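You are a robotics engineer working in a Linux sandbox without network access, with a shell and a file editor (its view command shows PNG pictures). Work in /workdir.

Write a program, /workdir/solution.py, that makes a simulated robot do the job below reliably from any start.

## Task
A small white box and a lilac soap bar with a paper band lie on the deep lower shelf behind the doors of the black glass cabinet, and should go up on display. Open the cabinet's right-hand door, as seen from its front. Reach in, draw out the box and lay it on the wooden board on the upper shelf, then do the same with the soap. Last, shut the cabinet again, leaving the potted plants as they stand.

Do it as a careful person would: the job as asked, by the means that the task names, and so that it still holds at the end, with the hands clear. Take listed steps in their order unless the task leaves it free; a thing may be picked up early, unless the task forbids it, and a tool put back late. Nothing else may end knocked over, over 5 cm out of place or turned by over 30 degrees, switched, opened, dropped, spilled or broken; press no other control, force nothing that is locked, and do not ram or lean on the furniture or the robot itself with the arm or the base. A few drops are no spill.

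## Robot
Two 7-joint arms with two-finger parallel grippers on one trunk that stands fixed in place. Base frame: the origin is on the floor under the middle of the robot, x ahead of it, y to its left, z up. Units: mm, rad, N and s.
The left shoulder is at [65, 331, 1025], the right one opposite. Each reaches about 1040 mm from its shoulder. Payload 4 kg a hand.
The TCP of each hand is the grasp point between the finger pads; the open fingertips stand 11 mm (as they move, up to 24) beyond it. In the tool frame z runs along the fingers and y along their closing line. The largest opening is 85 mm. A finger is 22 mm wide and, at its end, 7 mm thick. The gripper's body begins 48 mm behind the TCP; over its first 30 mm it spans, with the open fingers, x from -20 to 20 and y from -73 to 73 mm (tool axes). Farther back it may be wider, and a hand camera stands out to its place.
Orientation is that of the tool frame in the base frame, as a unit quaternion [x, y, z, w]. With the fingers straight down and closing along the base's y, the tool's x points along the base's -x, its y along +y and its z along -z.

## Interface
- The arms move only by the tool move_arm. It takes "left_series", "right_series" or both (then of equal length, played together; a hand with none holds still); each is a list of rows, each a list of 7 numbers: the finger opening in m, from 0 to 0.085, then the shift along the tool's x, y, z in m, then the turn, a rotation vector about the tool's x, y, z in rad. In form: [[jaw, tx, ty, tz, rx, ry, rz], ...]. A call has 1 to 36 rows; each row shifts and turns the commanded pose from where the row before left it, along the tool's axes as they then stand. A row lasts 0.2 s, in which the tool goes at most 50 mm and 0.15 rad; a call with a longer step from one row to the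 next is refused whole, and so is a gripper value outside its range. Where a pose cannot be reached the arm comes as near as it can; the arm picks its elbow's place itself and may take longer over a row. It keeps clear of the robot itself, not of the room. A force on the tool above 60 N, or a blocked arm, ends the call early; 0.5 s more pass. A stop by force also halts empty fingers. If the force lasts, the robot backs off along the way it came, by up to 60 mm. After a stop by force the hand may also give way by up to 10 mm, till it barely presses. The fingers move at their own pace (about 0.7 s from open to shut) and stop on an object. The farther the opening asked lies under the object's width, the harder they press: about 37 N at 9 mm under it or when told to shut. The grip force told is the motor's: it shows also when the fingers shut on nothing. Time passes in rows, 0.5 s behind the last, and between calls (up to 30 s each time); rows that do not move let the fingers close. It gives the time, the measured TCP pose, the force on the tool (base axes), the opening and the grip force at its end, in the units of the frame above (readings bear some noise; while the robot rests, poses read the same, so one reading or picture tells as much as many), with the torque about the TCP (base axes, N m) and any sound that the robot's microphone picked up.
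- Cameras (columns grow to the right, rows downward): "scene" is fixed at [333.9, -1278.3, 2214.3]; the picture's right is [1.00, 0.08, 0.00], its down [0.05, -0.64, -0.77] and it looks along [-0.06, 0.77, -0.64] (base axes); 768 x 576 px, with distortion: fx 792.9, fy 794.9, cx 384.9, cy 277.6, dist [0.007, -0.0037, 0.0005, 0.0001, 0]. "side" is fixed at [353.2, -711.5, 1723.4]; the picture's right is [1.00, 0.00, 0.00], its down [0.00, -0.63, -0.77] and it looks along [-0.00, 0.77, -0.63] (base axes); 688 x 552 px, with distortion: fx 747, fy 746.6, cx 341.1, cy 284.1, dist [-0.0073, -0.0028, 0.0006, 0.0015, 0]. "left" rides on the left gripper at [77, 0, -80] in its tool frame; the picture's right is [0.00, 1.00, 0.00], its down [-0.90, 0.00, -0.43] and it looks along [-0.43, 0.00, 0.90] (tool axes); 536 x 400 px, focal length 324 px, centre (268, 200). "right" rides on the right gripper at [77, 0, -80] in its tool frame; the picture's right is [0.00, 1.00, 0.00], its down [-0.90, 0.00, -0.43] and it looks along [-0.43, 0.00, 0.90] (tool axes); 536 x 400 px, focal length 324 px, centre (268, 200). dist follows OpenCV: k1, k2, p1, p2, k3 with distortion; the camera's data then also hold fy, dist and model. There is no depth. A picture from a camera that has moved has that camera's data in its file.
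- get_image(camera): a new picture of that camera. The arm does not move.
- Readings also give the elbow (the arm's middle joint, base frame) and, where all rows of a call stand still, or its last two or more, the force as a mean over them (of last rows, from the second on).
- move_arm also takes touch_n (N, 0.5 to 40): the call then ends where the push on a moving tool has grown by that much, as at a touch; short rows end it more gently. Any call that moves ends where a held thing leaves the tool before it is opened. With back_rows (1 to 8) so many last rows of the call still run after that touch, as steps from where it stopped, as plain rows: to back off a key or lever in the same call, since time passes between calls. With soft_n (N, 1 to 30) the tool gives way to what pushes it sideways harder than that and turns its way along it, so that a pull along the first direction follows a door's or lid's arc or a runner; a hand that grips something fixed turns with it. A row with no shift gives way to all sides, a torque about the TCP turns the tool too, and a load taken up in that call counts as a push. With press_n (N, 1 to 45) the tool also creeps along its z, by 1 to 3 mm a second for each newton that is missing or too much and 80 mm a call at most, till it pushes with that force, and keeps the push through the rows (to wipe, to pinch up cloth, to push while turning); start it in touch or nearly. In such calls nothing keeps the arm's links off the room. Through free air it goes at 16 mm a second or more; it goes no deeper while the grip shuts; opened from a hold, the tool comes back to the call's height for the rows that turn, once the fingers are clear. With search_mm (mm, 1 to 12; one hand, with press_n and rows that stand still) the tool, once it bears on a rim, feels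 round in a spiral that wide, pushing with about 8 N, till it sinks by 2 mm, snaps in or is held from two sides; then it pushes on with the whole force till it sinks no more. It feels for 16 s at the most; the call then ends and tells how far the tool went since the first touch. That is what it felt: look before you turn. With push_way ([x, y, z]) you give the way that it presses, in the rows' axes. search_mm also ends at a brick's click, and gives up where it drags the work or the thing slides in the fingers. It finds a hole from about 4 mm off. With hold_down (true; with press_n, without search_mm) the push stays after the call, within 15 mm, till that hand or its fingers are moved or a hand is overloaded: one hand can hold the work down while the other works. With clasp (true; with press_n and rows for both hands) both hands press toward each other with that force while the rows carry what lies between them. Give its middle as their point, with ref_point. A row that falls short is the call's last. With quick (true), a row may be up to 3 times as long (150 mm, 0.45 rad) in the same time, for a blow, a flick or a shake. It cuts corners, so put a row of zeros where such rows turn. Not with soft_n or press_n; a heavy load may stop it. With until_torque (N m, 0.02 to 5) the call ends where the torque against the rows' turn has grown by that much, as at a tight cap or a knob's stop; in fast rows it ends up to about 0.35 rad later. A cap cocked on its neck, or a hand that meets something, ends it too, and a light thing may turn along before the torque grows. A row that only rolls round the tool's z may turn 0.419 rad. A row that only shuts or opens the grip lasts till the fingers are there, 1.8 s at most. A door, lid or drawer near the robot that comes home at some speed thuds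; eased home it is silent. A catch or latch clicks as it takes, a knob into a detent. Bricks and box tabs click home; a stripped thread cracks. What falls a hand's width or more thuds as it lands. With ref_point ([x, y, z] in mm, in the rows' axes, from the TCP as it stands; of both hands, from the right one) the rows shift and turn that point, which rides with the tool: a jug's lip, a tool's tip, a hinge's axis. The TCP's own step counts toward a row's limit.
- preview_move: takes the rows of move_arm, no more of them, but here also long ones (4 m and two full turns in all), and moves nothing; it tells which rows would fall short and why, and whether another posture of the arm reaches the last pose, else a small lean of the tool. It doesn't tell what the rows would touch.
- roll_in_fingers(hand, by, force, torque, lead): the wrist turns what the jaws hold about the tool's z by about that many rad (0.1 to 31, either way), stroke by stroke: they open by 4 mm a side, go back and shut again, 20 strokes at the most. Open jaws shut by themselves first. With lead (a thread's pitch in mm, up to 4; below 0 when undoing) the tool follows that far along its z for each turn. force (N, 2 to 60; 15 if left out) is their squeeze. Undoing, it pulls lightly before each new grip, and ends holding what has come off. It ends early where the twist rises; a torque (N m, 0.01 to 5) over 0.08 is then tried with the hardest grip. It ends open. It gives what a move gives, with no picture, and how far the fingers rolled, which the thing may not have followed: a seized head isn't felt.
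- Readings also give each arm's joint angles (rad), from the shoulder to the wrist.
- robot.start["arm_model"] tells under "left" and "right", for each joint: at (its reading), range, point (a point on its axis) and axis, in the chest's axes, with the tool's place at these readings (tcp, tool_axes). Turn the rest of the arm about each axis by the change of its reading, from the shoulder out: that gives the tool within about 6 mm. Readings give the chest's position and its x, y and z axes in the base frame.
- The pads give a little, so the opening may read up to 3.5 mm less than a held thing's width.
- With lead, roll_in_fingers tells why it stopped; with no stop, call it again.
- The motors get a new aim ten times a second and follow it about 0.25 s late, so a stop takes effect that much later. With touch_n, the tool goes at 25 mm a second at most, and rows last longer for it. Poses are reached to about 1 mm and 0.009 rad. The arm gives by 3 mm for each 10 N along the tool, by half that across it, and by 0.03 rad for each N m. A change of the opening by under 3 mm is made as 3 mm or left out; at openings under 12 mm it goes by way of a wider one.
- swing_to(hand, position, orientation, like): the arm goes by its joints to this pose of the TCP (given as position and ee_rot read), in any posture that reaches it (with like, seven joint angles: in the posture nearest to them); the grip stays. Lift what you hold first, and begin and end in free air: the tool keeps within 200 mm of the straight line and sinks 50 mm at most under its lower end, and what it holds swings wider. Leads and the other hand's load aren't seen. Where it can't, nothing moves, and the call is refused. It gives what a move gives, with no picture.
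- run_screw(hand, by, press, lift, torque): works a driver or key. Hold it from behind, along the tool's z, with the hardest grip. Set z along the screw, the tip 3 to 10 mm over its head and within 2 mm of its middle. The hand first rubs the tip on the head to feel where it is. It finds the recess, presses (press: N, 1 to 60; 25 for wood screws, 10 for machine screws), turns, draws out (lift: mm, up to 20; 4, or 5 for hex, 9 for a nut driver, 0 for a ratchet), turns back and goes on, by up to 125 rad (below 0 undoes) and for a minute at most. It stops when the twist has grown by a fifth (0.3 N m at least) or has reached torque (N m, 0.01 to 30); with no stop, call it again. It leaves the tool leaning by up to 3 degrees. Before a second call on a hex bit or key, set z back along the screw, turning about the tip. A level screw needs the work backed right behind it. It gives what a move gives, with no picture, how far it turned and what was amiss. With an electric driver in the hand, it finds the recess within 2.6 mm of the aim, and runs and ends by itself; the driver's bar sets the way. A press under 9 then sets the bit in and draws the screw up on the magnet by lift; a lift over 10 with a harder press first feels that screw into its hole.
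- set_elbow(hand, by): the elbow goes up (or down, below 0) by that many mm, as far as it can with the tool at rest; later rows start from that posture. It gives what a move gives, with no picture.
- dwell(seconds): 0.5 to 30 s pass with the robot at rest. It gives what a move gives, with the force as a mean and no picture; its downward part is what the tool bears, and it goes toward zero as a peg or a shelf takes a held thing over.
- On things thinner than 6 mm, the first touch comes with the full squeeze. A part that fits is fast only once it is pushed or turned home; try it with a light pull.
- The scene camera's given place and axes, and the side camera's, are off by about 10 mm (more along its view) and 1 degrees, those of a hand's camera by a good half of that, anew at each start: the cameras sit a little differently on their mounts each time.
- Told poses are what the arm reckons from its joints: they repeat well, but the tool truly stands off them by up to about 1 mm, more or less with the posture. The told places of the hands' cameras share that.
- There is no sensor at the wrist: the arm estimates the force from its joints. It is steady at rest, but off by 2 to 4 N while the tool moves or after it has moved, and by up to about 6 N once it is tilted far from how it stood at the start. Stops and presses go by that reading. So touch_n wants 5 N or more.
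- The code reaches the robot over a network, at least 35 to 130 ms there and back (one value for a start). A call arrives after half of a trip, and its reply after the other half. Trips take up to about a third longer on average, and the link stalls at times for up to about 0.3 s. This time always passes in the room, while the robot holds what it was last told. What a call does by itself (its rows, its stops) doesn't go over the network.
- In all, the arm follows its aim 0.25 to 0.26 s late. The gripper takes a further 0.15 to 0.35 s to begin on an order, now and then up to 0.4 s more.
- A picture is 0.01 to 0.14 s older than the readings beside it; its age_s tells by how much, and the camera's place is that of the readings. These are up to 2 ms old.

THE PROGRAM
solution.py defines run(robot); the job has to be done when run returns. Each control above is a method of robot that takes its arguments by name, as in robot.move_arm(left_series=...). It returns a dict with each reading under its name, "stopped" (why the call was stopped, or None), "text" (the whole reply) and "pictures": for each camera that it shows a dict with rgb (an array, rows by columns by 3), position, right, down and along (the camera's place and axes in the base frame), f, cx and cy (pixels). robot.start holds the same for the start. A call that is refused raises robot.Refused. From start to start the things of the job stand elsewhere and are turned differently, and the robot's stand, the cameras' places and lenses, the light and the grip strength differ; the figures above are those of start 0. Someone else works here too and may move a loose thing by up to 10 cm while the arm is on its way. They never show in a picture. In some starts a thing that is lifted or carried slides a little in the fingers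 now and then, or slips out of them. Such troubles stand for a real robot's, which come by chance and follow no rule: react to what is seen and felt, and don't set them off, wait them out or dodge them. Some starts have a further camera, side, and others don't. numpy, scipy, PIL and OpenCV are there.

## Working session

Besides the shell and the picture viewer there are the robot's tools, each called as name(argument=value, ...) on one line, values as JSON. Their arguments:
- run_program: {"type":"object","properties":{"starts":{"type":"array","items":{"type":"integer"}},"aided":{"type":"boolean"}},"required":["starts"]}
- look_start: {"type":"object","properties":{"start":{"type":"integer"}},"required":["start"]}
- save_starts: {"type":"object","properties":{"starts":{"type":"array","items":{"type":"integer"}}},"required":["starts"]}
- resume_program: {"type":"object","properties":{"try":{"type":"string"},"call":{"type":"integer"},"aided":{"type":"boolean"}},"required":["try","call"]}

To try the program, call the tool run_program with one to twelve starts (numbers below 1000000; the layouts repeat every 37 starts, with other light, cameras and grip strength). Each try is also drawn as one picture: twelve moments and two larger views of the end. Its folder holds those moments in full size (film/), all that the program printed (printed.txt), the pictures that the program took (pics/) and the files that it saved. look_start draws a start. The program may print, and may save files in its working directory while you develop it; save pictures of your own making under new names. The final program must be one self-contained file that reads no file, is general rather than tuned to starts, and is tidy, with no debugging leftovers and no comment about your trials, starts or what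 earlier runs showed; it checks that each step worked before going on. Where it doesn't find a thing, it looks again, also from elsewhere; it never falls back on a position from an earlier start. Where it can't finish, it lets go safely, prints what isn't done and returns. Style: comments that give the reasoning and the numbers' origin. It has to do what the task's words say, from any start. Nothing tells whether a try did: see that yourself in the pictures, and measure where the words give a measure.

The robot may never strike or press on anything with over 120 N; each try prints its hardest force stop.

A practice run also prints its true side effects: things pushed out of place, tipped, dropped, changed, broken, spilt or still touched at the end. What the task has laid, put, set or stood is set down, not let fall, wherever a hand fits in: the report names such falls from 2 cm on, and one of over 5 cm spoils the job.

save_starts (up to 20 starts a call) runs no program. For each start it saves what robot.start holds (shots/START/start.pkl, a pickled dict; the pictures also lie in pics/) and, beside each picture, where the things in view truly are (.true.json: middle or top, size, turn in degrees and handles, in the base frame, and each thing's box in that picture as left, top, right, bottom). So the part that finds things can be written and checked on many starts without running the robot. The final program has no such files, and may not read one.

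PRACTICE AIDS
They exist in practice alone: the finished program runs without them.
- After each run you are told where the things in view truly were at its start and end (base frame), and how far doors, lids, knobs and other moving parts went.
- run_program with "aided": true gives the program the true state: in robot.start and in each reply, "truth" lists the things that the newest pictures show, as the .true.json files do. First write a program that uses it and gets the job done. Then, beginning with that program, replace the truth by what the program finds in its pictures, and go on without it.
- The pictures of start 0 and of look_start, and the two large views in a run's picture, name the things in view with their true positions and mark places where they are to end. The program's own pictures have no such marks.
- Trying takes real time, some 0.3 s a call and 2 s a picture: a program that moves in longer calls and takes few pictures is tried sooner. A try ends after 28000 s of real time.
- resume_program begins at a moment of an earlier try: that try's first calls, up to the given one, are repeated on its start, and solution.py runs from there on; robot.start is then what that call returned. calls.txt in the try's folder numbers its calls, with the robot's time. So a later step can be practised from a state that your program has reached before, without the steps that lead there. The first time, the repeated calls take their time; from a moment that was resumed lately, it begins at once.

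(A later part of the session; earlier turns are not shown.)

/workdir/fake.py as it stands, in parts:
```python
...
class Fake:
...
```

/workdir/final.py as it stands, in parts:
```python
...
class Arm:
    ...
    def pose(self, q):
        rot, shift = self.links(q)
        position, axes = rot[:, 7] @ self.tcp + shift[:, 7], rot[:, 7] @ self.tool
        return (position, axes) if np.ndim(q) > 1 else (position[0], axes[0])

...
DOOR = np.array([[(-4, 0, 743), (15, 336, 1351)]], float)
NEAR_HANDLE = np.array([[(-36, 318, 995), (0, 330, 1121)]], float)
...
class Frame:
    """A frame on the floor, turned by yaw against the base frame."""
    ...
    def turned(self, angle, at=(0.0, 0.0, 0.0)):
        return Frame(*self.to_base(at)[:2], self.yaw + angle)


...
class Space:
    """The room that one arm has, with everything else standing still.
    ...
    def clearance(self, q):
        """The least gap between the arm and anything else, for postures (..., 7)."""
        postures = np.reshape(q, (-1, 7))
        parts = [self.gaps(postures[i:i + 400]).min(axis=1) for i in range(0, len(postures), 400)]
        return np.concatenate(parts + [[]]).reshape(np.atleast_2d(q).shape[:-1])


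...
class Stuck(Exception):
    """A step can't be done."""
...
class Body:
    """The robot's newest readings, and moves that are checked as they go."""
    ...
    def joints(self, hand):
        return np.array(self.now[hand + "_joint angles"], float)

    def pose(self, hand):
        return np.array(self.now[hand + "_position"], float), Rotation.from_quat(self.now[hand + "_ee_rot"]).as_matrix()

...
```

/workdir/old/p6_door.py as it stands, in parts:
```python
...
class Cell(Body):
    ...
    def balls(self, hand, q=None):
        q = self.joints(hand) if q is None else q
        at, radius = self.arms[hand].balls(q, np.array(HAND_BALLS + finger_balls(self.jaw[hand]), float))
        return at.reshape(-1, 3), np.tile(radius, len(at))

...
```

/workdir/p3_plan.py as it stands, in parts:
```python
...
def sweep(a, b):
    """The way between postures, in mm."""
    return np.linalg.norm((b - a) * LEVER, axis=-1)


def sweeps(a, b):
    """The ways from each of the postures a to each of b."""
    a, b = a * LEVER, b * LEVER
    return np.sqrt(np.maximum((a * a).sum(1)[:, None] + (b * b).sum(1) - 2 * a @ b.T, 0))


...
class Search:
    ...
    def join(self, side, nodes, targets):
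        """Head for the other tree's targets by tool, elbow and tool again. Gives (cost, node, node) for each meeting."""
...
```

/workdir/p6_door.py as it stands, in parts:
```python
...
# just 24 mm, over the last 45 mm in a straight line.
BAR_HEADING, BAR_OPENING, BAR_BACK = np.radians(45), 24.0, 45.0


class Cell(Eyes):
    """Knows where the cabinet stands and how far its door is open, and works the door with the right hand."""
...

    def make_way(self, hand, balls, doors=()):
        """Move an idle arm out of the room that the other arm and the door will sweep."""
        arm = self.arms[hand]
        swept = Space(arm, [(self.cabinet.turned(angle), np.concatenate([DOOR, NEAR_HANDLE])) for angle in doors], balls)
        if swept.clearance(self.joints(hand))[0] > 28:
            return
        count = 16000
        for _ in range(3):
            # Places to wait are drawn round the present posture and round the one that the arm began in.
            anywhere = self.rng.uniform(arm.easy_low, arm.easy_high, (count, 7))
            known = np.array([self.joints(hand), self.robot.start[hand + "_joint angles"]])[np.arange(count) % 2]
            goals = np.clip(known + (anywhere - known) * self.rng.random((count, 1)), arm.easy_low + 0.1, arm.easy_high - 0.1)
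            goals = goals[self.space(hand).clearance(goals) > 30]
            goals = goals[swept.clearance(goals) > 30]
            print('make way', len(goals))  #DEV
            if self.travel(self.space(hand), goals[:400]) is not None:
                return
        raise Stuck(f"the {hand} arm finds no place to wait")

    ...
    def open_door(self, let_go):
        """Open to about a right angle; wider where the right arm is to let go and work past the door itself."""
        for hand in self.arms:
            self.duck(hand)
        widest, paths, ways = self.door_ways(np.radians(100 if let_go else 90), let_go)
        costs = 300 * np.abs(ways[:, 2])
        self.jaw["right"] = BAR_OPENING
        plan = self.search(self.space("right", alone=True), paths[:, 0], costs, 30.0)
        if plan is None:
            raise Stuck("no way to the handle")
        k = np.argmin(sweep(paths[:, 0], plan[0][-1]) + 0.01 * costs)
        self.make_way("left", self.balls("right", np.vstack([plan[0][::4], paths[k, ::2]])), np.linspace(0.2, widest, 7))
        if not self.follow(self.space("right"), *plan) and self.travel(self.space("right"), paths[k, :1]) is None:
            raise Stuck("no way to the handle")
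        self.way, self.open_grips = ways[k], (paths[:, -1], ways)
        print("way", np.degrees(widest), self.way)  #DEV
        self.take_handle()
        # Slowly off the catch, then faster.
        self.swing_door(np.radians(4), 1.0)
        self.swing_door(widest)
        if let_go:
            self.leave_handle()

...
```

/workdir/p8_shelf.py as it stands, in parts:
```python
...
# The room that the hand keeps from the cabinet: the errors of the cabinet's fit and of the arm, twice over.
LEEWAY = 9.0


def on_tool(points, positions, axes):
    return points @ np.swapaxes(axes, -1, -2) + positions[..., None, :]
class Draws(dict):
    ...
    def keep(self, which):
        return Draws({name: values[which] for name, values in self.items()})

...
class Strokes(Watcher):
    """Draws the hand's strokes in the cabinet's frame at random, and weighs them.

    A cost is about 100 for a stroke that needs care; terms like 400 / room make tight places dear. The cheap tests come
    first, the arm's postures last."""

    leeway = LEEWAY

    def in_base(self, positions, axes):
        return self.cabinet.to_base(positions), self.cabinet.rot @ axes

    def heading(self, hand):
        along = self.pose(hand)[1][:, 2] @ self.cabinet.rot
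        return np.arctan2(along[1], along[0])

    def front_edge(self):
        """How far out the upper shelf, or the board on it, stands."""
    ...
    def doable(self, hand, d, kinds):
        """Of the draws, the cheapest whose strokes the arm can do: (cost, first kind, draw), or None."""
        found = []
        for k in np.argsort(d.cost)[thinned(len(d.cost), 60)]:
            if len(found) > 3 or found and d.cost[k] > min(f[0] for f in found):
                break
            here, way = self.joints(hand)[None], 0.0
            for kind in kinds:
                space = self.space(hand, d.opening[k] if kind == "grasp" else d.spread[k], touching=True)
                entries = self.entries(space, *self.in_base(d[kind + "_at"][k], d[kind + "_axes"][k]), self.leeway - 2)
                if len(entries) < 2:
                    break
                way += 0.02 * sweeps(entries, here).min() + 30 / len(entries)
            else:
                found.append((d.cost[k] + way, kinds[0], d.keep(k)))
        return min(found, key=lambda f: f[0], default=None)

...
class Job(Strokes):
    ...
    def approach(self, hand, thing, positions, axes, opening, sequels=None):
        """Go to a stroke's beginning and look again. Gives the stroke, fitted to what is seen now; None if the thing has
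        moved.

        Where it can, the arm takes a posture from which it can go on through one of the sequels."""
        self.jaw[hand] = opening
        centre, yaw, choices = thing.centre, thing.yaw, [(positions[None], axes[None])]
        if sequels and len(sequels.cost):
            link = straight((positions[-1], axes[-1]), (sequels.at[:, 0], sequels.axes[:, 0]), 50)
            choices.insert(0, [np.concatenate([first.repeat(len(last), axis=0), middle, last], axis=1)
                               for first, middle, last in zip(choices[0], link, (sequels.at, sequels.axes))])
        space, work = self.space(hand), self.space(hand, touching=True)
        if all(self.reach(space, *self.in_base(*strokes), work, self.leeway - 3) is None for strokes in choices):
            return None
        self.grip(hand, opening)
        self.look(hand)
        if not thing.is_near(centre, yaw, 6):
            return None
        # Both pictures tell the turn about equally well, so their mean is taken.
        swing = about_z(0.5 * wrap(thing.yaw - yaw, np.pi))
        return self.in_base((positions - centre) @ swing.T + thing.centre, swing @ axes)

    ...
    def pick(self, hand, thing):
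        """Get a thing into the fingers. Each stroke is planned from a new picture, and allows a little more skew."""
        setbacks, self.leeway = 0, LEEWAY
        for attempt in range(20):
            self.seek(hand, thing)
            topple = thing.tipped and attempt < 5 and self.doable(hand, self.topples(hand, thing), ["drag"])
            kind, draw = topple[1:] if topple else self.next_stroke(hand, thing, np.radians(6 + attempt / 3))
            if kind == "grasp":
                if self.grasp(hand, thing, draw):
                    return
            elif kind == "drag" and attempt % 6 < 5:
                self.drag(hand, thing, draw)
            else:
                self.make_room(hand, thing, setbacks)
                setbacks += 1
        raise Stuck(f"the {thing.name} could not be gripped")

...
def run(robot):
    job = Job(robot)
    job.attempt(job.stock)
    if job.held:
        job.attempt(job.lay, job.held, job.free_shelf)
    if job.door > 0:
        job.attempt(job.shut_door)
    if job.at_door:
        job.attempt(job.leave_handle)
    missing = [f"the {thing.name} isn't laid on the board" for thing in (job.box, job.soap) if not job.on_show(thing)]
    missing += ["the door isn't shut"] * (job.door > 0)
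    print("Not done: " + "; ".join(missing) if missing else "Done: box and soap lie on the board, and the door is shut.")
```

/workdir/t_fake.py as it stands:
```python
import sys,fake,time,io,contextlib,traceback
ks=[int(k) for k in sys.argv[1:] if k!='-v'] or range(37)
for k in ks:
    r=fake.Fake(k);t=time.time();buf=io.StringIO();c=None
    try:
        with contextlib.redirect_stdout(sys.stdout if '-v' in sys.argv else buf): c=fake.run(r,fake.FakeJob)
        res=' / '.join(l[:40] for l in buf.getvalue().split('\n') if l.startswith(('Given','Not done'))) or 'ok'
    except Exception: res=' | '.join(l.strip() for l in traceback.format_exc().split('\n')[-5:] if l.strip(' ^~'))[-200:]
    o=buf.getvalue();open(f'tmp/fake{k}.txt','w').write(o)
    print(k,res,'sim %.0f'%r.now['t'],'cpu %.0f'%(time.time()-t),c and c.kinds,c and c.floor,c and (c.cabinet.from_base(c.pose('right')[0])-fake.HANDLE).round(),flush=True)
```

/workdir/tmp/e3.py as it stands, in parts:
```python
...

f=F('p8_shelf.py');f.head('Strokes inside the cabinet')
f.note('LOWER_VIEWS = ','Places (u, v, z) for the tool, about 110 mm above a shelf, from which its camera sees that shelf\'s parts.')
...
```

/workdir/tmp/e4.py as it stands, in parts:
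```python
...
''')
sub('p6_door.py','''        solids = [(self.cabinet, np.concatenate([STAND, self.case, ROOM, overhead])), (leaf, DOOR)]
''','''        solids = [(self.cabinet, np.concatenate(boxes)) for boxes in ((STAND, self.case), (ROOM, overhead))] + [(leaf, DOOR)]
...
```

```bash
cd /workdir && cat > tmp/e6.py <<'EOF'
def sub(f,a,b):
    s=open(f).read();assert s.count(a)==1,(f,a,s.count(a));open(f,'w').write(s.replace(a,b))
sub('p6_door.py','''BAR_HEADING, BAR_OPENING, BAR_BACK = np.radians(45), 24.0, 45.0
''','''BAR_HEADING, BAR_OPENING, BAR_BACK = np.radians(45), 24.0, 45.0
# At work in the cabinet, the right elbow swings across the chest; this much of the base frame is then left to it.
ELBOW_ROOM = np.array([[(-2000, -2000, 0), (2000, 190, 3000)]], float)
''')
sub('p6_door.py','''    def make_way(self, hand, balls, doors=()):
        """Move an idle arm out of the room that the other arm and the door will sweep."""
        arm = self.arms[hand]
        swept = Space(arm, [(self.cabinet.turned(angle), np.concatenate([DOOR, NEAR_HANDLE])) for angle in doors], balls)
''','''    def make_way(self, hand, balls, doors, barred=()):
        """Move an idle arm out of the room that the other arm and the door will sweep, and out of barred solids."""
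        arm, leaf = self.arms[hand], np.concatenate([DOOR, NEAR_HANDLE])
        swept = Space(arm, [(self.cabinet.turned(angle), leaf) for angle in doors] + list(barred), balls)
''')
sub('p6_door.py','''        self.make_way("left", self.balls("right", np.vstack([plan[0][::4], paths[k, ::2]])), np.linspace(0.2, widest, 7))
''','''        swept = self.balls("right", np.vstack([plan[0][::4], paths[k, ::2]]))
        self.make_way("left", swept, np.linspace(0.2, widest, 7), [(Frame(0, 0, 0), ELBOW_ROOM)] if let_go else [])
''')
sub('p8_shelf.py','''    leeway = LEEWAY

''','''    leeway, way_cost = LEEWAY, WAY_COST

''')
sub('p8_shelf.py','''LEEWAY = 9.0
''','''LEEWAY = 9.0
# What a mm of the arm's way to a stroke adds to the stroke's cost: a wholly different posture is 3000 mm away.
WAY_COST = 0.02
''')
sub('p8_shelf.py','way += 0.02 * sweeps(entries, here).min()','way += self.way_cost * sweeps(entries, here).min()')
sub('p8_shelf.py','''is None for strokes in choices):
            return None
''','''is None for strokes in choices):
            # No way there was found, so strokes near the arm's present posture get the preference.
            self.way_cost *= 4
            return None
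''')
sub('p8_shelf.py','setbacks, self.leeway = 0, LEEWAY','setbacks, self.leeway, self.way_cost = 0, LEEWAY, WAY_COST')
sub('p8_shelf.py','''    missing += ["the door isn't shut"] * (job.door > 0)
''','''    if job.door > 0:
        missing.append("the door isn't shut")
''')
EOF
python3 tmp/e6.py && export OMP_NUM_THREADS=1 MOVE=1; (timeout 570 python3 t_fake.py 2103 10 31 2045 2082 2119 2066 2140 34 2069 2143 1033 > tmp/fa.txt 2>&1 & timeout 570 python3 t_fake.py 15 35 2050 2087 2124 2070 2107 2144 2106 1070 1107 > tmp/fb.txt 2>&1; wait); cat tmp/fa.txt tmp/fb.txt | sed 's/ \[[-0-9. ]*\]$//' | while read k rest; do echo $((k%37)) $k $rest nopath $(grep -c "no path" tmp/fake$k.txt) way $(grep "make way" tmp/fake$k.txt | cut -d' ' -f3); done | cut -c1-140
```

```text
31 2103 ok sim 219 cpu 35 g!gd!g~ ['8/45 13s tilt 0', '8/55 15s tilt 6'] nopath 0 way 206
10 10 ok sim 173 cpu 26 g!g~d!dg ['8/78 19s tilt 6', '9/47 13s tilt 0'] nopath 0 way 256
31 31 ok sim 180 cpu 29 g!gd!dg ['9/51 14s tilt 0', '8/44 12s tilt 0'] nopath 1 way 216
10 2045 ok sim 182 cpu 31 g!gd!dg ['9/47 13s tilt 0', '9/45 13s tilt 0'] nopath 0 way 192
10 2082 ok sim 167 cpu 25 g!g~d!dg ['9/53 14s tilt 2', '9/46 13s tilt 0'] nopath 0 way 257
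10 2119 ok sim 230 cpu 37 g!dgd!dg ['9/45 13s tilt 0', '8/44 12s tilt 0'] nopath 1 way 205
31 2066 ok sim 196 cpu 33 g!dgd!dg ['9/50 14s tilt 0', '9/44 12s tilt 0'] nopath 0 way 246
31 2140 ok sim 195 cpu 35 g!dg~d!dg ['9/53 14s tilt 4', '8/44 12s tilt 0'] nopath 0 way 200
34 34 ok sim 201 cpu 30 d!ddgg!g ['9/45 13s tilt 0', '9/46 13s tilt 0'] nopath 0 way 4
34 2069 ok sim 218 cpu 50 d!ddgg!g ['9/51 14s tilt 0', '8/48 13s tilt 0'] nopath 2 way 10
34 2143 ok sim 225 cpu 50 d!ddgg!g ['9/52 14s tilt 0', '9/48 13s tilt 0'] nopath 2 way 7
34 1033 ok sim 182 cpu 24 d!ddgg!g ['9/55 15s tilt 0', '9/47 13s tilt 0'] nopath 0 way 6
15 15 ok sim 157 cpu 20 g!dgg!g ['8/52 14s tilt 0', '8/46 13s tilt 0'] nopath 0 way 199
35 35 ok sim 208 cpu 36 d!dgg!g ['9/51 14s tilt 0', '9/51 14s tilt 0'] nopath 1 way 232
15 2050 ok sim 188 cpu 33 g!dgg!g ['10/47 13s tilt 0', '9/48 13s tilt 0'] nopath 1 way 278
15 2087 ok sim 200 cpu 78 g!dgg!g!dg ['9/46 13s tilt 0', '8/45 13s tilt 0'] nopath 4 way 182
15 2124 ok sim 168 cpu 31 g!g~g!g ['9/52 14s tilt 5', '9/44 12s tilt 0'] nopath 0 way 249
35 2070 ok sim 226 cpu 40 d!dgg!dg ['9/51 14s tilt 0', '9/47 13s tilt 0'] nopath 1 way 199
35 2107 ok sim 135 cpu 25 d!dgg!g ['9/50 14s tilt 0', '8/47 13s tilt 0'] nopath 0 way 713 583
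35 2144 ok sim 201 cpu 33 d!dgg!g ['9/47 13s tilt 0', '8/49 13s tilt 0'] nopath 1 way 177
34 2106 ok sim 171 cpu 24 d!dgg!g ['9/53 14s tilt 0', '9/47 13s tilt 0'] nopath 0 way 9
34 1070 ok sim 238 cpu 40 d!dgg!g ['9/54 14s tilt 0', '8/50 14s tilt 0'] nopath 1 way 7
34 1107 ok sim 205 cpu 33 d!ddgg!g ['9/52 14s tilt 0', '8/47 13s tilt 0'] nopath 0 way 6
```

```bash
cd /workdir && cat > tmp/e7.py <<'EOF'
def sub(f,a,b):
    s=open(f).read();assert s.count(a)==1,(f,a,s.count(a));open(f,'w').write(s.replace(a,b))
sub('p6_door.py','''# At work in the cabinet, the right elbow swings across the chest; this much of the base frame is then left to it.
ELBOW_ROOM = np.array([[(-2000, -2000, 0), (2000, 190, 3000)]], float)
''','''# An arm at work in the cabinet swings its elbow up to about 120 mm beyond the doorway's left side.
ELBOW_ROOM = np.array([[(-2000, -2000, 0), (0, 455, 3000)]], float)
''')
s=open('p6_door.py').read();i=s.index('    def make_way');j=s.index('            # Places to wait')
s=s[:i]+'''    def make_way(self, hand, balls, doors, barred=()):
        """Move an idle arm out of the room that the other arm and the door will sweep; if it can, out of barred solids too."""
        arm, count = self.arms[hand], 16000
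        leaves = [(self.cabinet.turned(angle), np.concatenate([DOOR, NEAR_HANDLE])) for angle in doors]
        for more in (barred, barred, (), ()):
            swept = Space(arm, leaves + list(more), balls)
            if swept.clearance(self.joints(hand))[0] > 28:
                return
'''+s[j:]
open('p6_door.py','w').write(s)
sub('p6_door.py','[(Frame(0, 0, 0), ELBOW_ROOM)]','[(self.cabinet, ELBOW_ROOM)]')
EOF
python3 tmp/e7.py && sed -n '/def make_way/,/def bar_pose/p' p6_door.py
cat > t_faults.py <<'EOF'
"""Runs the give-up paths offline; any traceback is a bug."""
import sys,fake,io,contextlib,numpy as np
from p8_shelf import *
class NoCab(fake.FakeJob):
    def locate(s): raise Stuck('no cabinet')
class NoHandle(fake.FakeJob):
    def width(s,hand): return Body.width(s,hand)
class NoBox(fake.FakeJob):
    def look(s,hand): super().look(hand);s.box.centre=None
class NoBoard(fake.FakeJob):
    def look(s,hand): super().look(hand);s.board.centre=None
class NoSpot(fake.FakeJob):
    def spots(s,load,base,count=3000):
        d=super().spots(load,base,count);return d.keep(np.zeros(len(d.cost),bool)) if base is s.board else d
class BoardGone(fake.FakeJob):
    def look(s,hand):
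        super().look(hand)
        if s.held: s.board.centre=None
class DropFloor(fake.FakeJob):
    gone=False
    def holds(s,hand,width):
        if s.held and s.pose(hand)[0][2]>1000: s.gone=True;return False
        return True
    def look(s,hand):
        super().look(hand)
        if s.gone: s.box.centre=None
class DropOnReturn(NoSpot):
    def lay(s,load,base):
        if base is s.free_shelf: raise Dropped
        super().lay(load,base)
class NoGrip(fake.FakeJob):
    def clamp(s,*a): return False
class NoShut(fake.FakeJob):
    def sight_door(s): s.door=max(s.door,np.float64(.05));return True
class NoStroke(fake.FakeJob):
    def hand_room(s,hand,positions,axes,opening):
        r=super().hand_room(hand,positions,axes,opening);return r-100*(positions[...,2].min(axis=-1)<820)
k=int(sys.argv[1])
for n in sys.argv[2:]:
    buf=io.StringIO();r=fake.Fake(k)
    with contextlib.redirect_stdout(buf): j=fake.run(r,globals()[n])
    o=buf.getvalue();open(f'tmp/fault_{n}.txt','w').write(o)
    print(k,n,'TRACEBACK' if 'Traceback' in o else '','|',' / '.join(l for l in o.split('\n') if l.startswith(('Given','Not done','Done'))),'| held',bool(j.held),'at_door',j.at_door,flush=True)
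EOF
export OMP_NUM_THREADS=1; (timeout 560 python3 t_faults.py 7 NoCab NoHandle NoBox NoBoard NoSpot NoStroke > tmp/fa.txt 2>&1 & timeout 560 python3 t_faults.py 10 BoardGone DropFloor DropOnReturn NoGrip NoShut > tmp/fb.txt 2>&1; wait); cat tmp/fa.txt tmp/fb.txt | cut -c1-260
```

```text
    def make_way(self, hand, balls, doors, barred=()):
        """Move an idle arm out of the room that the other arm and the door will sweep; if it can, out of barred solids too."""
        arm, count = self.arms[hand], 16000
        leaves = [(self.cabinet.turned(angle), np.concatenate([DOOR, NEAR_HANDLE])) for angle in doors]
        for more in (barred, barred, (), ()):
            swept = Space(arm, leaves + list(more), balls)
            if swept.clearance(self.joints(hand))[0] > 28:
                return
            # Places to wait are drawn round the present posture and round the one that the arm began in.
            anywhere = self.rng.uniform(arm.easy_low, arm.easy_high, (count, 7))
            known = np.array([self.joints(hand), self.robot.start[hand + "_joint angles"]])[np.arange(count) % 2]
            goals = np.clip(known + (anywhere - known) * self.rng.random((count, 1)), arm.easy_low + 0.1, arm.easy_high - 0.1)
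            goals = goals[self.space(hand).clearance(goals) > 30]
            goals = goals[swept.clearance(goals) > 30]
            print('make way', len(goals))  #DEV
            if self.travel(self.space(hand), goals[:400]) is not None:
                return
        raise Stuck(f"the {hand} arm finds no place to wait")

    def bar_pose(self, angle, way, back=0.0):
7 NoCab  | Given up: no cabinet / Not done: the box isn't laid on the board; the soap isn't laid on the board | held False at_door False
7 NoHandle  | Given up: the handle can't be gripped / Not done: the box isn't laid on the board; the soap isn't laid on the board | held False at_door False
7 NoBox  | Given up: the box is nowhere to be seen / Not done: the box isn't laid on the board; the soap isn't laid on the board | held False at_door False
7 NoBoard  | Given up: the board is nowhere to be seen / Not done: the box isn't laid on the board; the soap isn't laid on the board | held False at_door False
7 NoSpot  | Given up: there is no place on the board for the box / Not done: the box isn't laid on the board; the soap isn't laid on the board | held False at_door False
7 NoStroke  | Given up: the box could not be gripped / Not done: the box isn't laid on the board; the soap isn't laid on the board | held False at_door False
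10 BoardGone TRACEBACK | Given up: 'NoneType' object is not subscriptable / Not done: the box isn't laid on the board; the soap isn't laid on the board | held False at_door False
10 DropFloor  | Given up: the box is nowhere to be seen / Not done: the box isn't laid on the board; the soap isn't laid on the board | held False at_door False
10 DropOnReturn  | Given up: there is no place on the board for the box / Not done: the box isn't laid on the board; the soap isn't laid on the board | held False at_door False
10 NoGrip  | Given up: the box could not be gripped / Not done: the box isn't laid on the board; the soap isn't laid on the board | held False at_door False
10 NoShut  | Given up: the door doesn't stay shut / Not done: the door isn't shut | held False at_door False
```

```bash
cd /workdir && ls && cat tmp/fault_BoardGone.txt | tail -30 && grep -n "def lay" -A70 p8_shelf.py | head -150
```

```text
__pycache__
allfake.sh
build.py
cabm.py
data.py
dev.py
devdrop.py
devjob.py
devtip.py
exp.py
fake.py
feas.py
feas2.py
final.py
fitpol.py
fitpol2.py
head.txt
kin.py
kin0.py
lay.py
log.pkl
looks.py
mont.py
moved.sh
old
ortho.py
p1_kin.py
p2_world.py
p3_plan.py
p4_body.py
p5_sight.py
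p6_door.py
p7_things.py
p8_shelf.py
pics
replay.py
runs
shots
show.py
solution.py
start0
t_cab.py
t_door.py
t_fake.py
t_faults.py
t_first.py
t_loc.py
t_map.py
t_moved.py
t_pad.py
t_plan.py
t_things.py
tab.py
tab.txt
tmp
v1.py
v2.py
v3.py
v4.py
viz.py
    ~~~~~~~~~~~~~~~~^^^^^^^^^^^^^
  File "/workdir/p8_shelf.py", line 495, in put_on_show
    self.lay(self.held, self.board)
    ~~~~~~~~^^^^^^^^^^^^^^^^^^^^^^^
  File "/workdir/fake.py", line 72, in lay
    n=len(s.robot.trace);t=s.now['t'];super().lay(load,base)
                                      ~~~~~~~~~~~^^^^^^^^^^^
  File "/workdir/p8_shelf.py", line 457, in lay
    room = self.free_room(thing, base.top, outline(spot.centre, spot.yaw, thing.size))
                                 ^^^^^^^^
  File "/workdir/p7_things.py", line 41, in top
    return self.centre[2] + self.size[2] / 2
           ~~~~~~~~~~~^^^
TypeError: 'NoneType' object is not subscriptable
Given up: 'NoneType' object is not subscriptable
  no path right share 1.0 goals 683 ends [15. 30. 30. 30. 30. 30.]
  path right share 0.7 rounds 146 cost 3510 t 98.4
  bring False 40 2 t 123.2
  lay at [149. 205. 756.] -7.0 cost 36.0 t 123.2
  down [0. 0. 0.] [-0.322 -0.23  -1.291]
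  path right share 1.0 rounds 51 cost 4867 t 129.8
   elbow -165 miss 7
handle 8.0 [0. 0. 0.]
door 79.4 [0. 0. 0.] 8.0 [0. 0. 0.] None
door 58.8 [0. 0. 0.] 8.0 [0. 0. 0.] None
door 38.3 [0. 0. 0.] 8.0 [0. 0. 0.] None
door 20.6 [0. 0. 0.] 8.0 [0. 0. 0.] None
door 3.0 [0. 0. 0.] 8.0 [0. 0. 0.] None
door 0.0 [0. 0. 0.] 8.0 [0. 0. 0.] None
Not done: the box isn't laid on the board; the soap isn't laid on the board
447:    def lay(self, load, base):
448-        """Set the load down on a base, once a last picture shows the base unmoved and the spot free."""
449-        hand, thing = load.hand, load.thing
450-        for attempt in range(6):
451-            self.seek(hand, base)
452-            seen = base.centre, base.yaw
453-            spot = self.bring_over(load, base, attempt < 2 and self.pose(hand)[0][2] < UPPER - 60 < base.top)
454-            if spot is None:
455-                continue
456-            self.look(hand)
457-            room = self.free_room(thing, base.top, outline(spot.centre, spot.yaw, thing.size))
458-            if not base.is_near(*seen, 10) or room < 1:
459-                continue
460-            print("  lay at", spot.centre.round(), np.degrees(spot.yaw).round(), "cost", spot.cost.round(), "t %.1f" % self.now["t"])  #DEV
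461-            (_, above, down, back), axes = self.in_base(spot.at[-4:], spot.axes[-1:])
462-            self.glide(hand, [above], axes, 12)
463-            # Down to the touch. One that comes over 6 mm early may be the drift of the force reading, or a corner of a
464-            # load that hangs askew; a second push settles it.
465-            for _ in range(2):
466-                if self.pose(hand)[0][2] > down[2] + 6:
467-                    self.glide(hand, [down - [0, 0, 1.5]], axes, 3, touch_n=7)
468-                    print("  down", self.force(hand), self.pose(hand)[0] - down)  #DEV
469-            self.grip(hand, load.opening)
470-            self.held, thing.centre, thing.yaw, thing.fallen = None, spot.centre, spot.yaw, thing.tipped
471-            thing.slope = thing.printed = np.zeros(3)
472-            self.glide(hand, [back], axes, 12)
473-            self.look(hand)
474-            return
475-        raise Stuck(f"there is no place on the {base.name} for the {thing.name}")
476-
477-    def lose_load(self):
478-        """After a slip: open the fingers, and look where the thing went."""
479-        print("DROPPED at", self.cabinet.from_base(self.pose(self.held.hand)[0]), self.now["stopped"], self.now.get("heard"))  #DEV
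480-        load, self.held = self.held, None
481-        load.thing.fallen = True
482-        self.grip(load.hand, 85.0)
483-        self.look(load.hand)
484-
485-    def put_on_show(self, hand, thing):
486-        """Pick a thing and lay it till it is seen on the board. One that fell there is taken up and laid properly."""
487-        for _ in range(6):
488-            self.seek(hand, thing)
489-            self.seek(hand, self.board)
490-            if self.on_show(thing):
491-                return
492-            try:
493-                self.pick(hand, thing)
494-                print("picked", thing.name, self.now["t"])  #DEV
495-                self.lay(self.held, self.board)
496-                print("laid", thing.name, thing.centre, np.degrees(thing.yaw), self.now["t"])  #DEV
497-            except Dropped:
498-                self.lose_load()
499-        raise Stuck(f"the {thing.name} doesn't stay on the board")
500-
501-    def stock(self):
502-        self.locate()
503-        hand = self.better_hand()
504-        self.open_door(let_go=hand == "right")
505-        self.seek(hand, self.board)
506-        for thing in (self.box, self.soap):
507-            self.survey(hand, LOWER_VIEWS[0])
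508-            self.put_on_show(hand, thing)
509-        # Either thing may have been moved since it was laid.
510-        self.survey(hand, UPPER_VIEWS[0])
511-        for thing in (self.box, self.soap):
512-            self.put_on_show(hand, thing)
513-
514-    def attempt(self, step, *arguments):
515-        """Do a step; whatever ends it early, the hands still have to let go and the door has to be shut."""
516-        self.stops = 0
517-        try:
```

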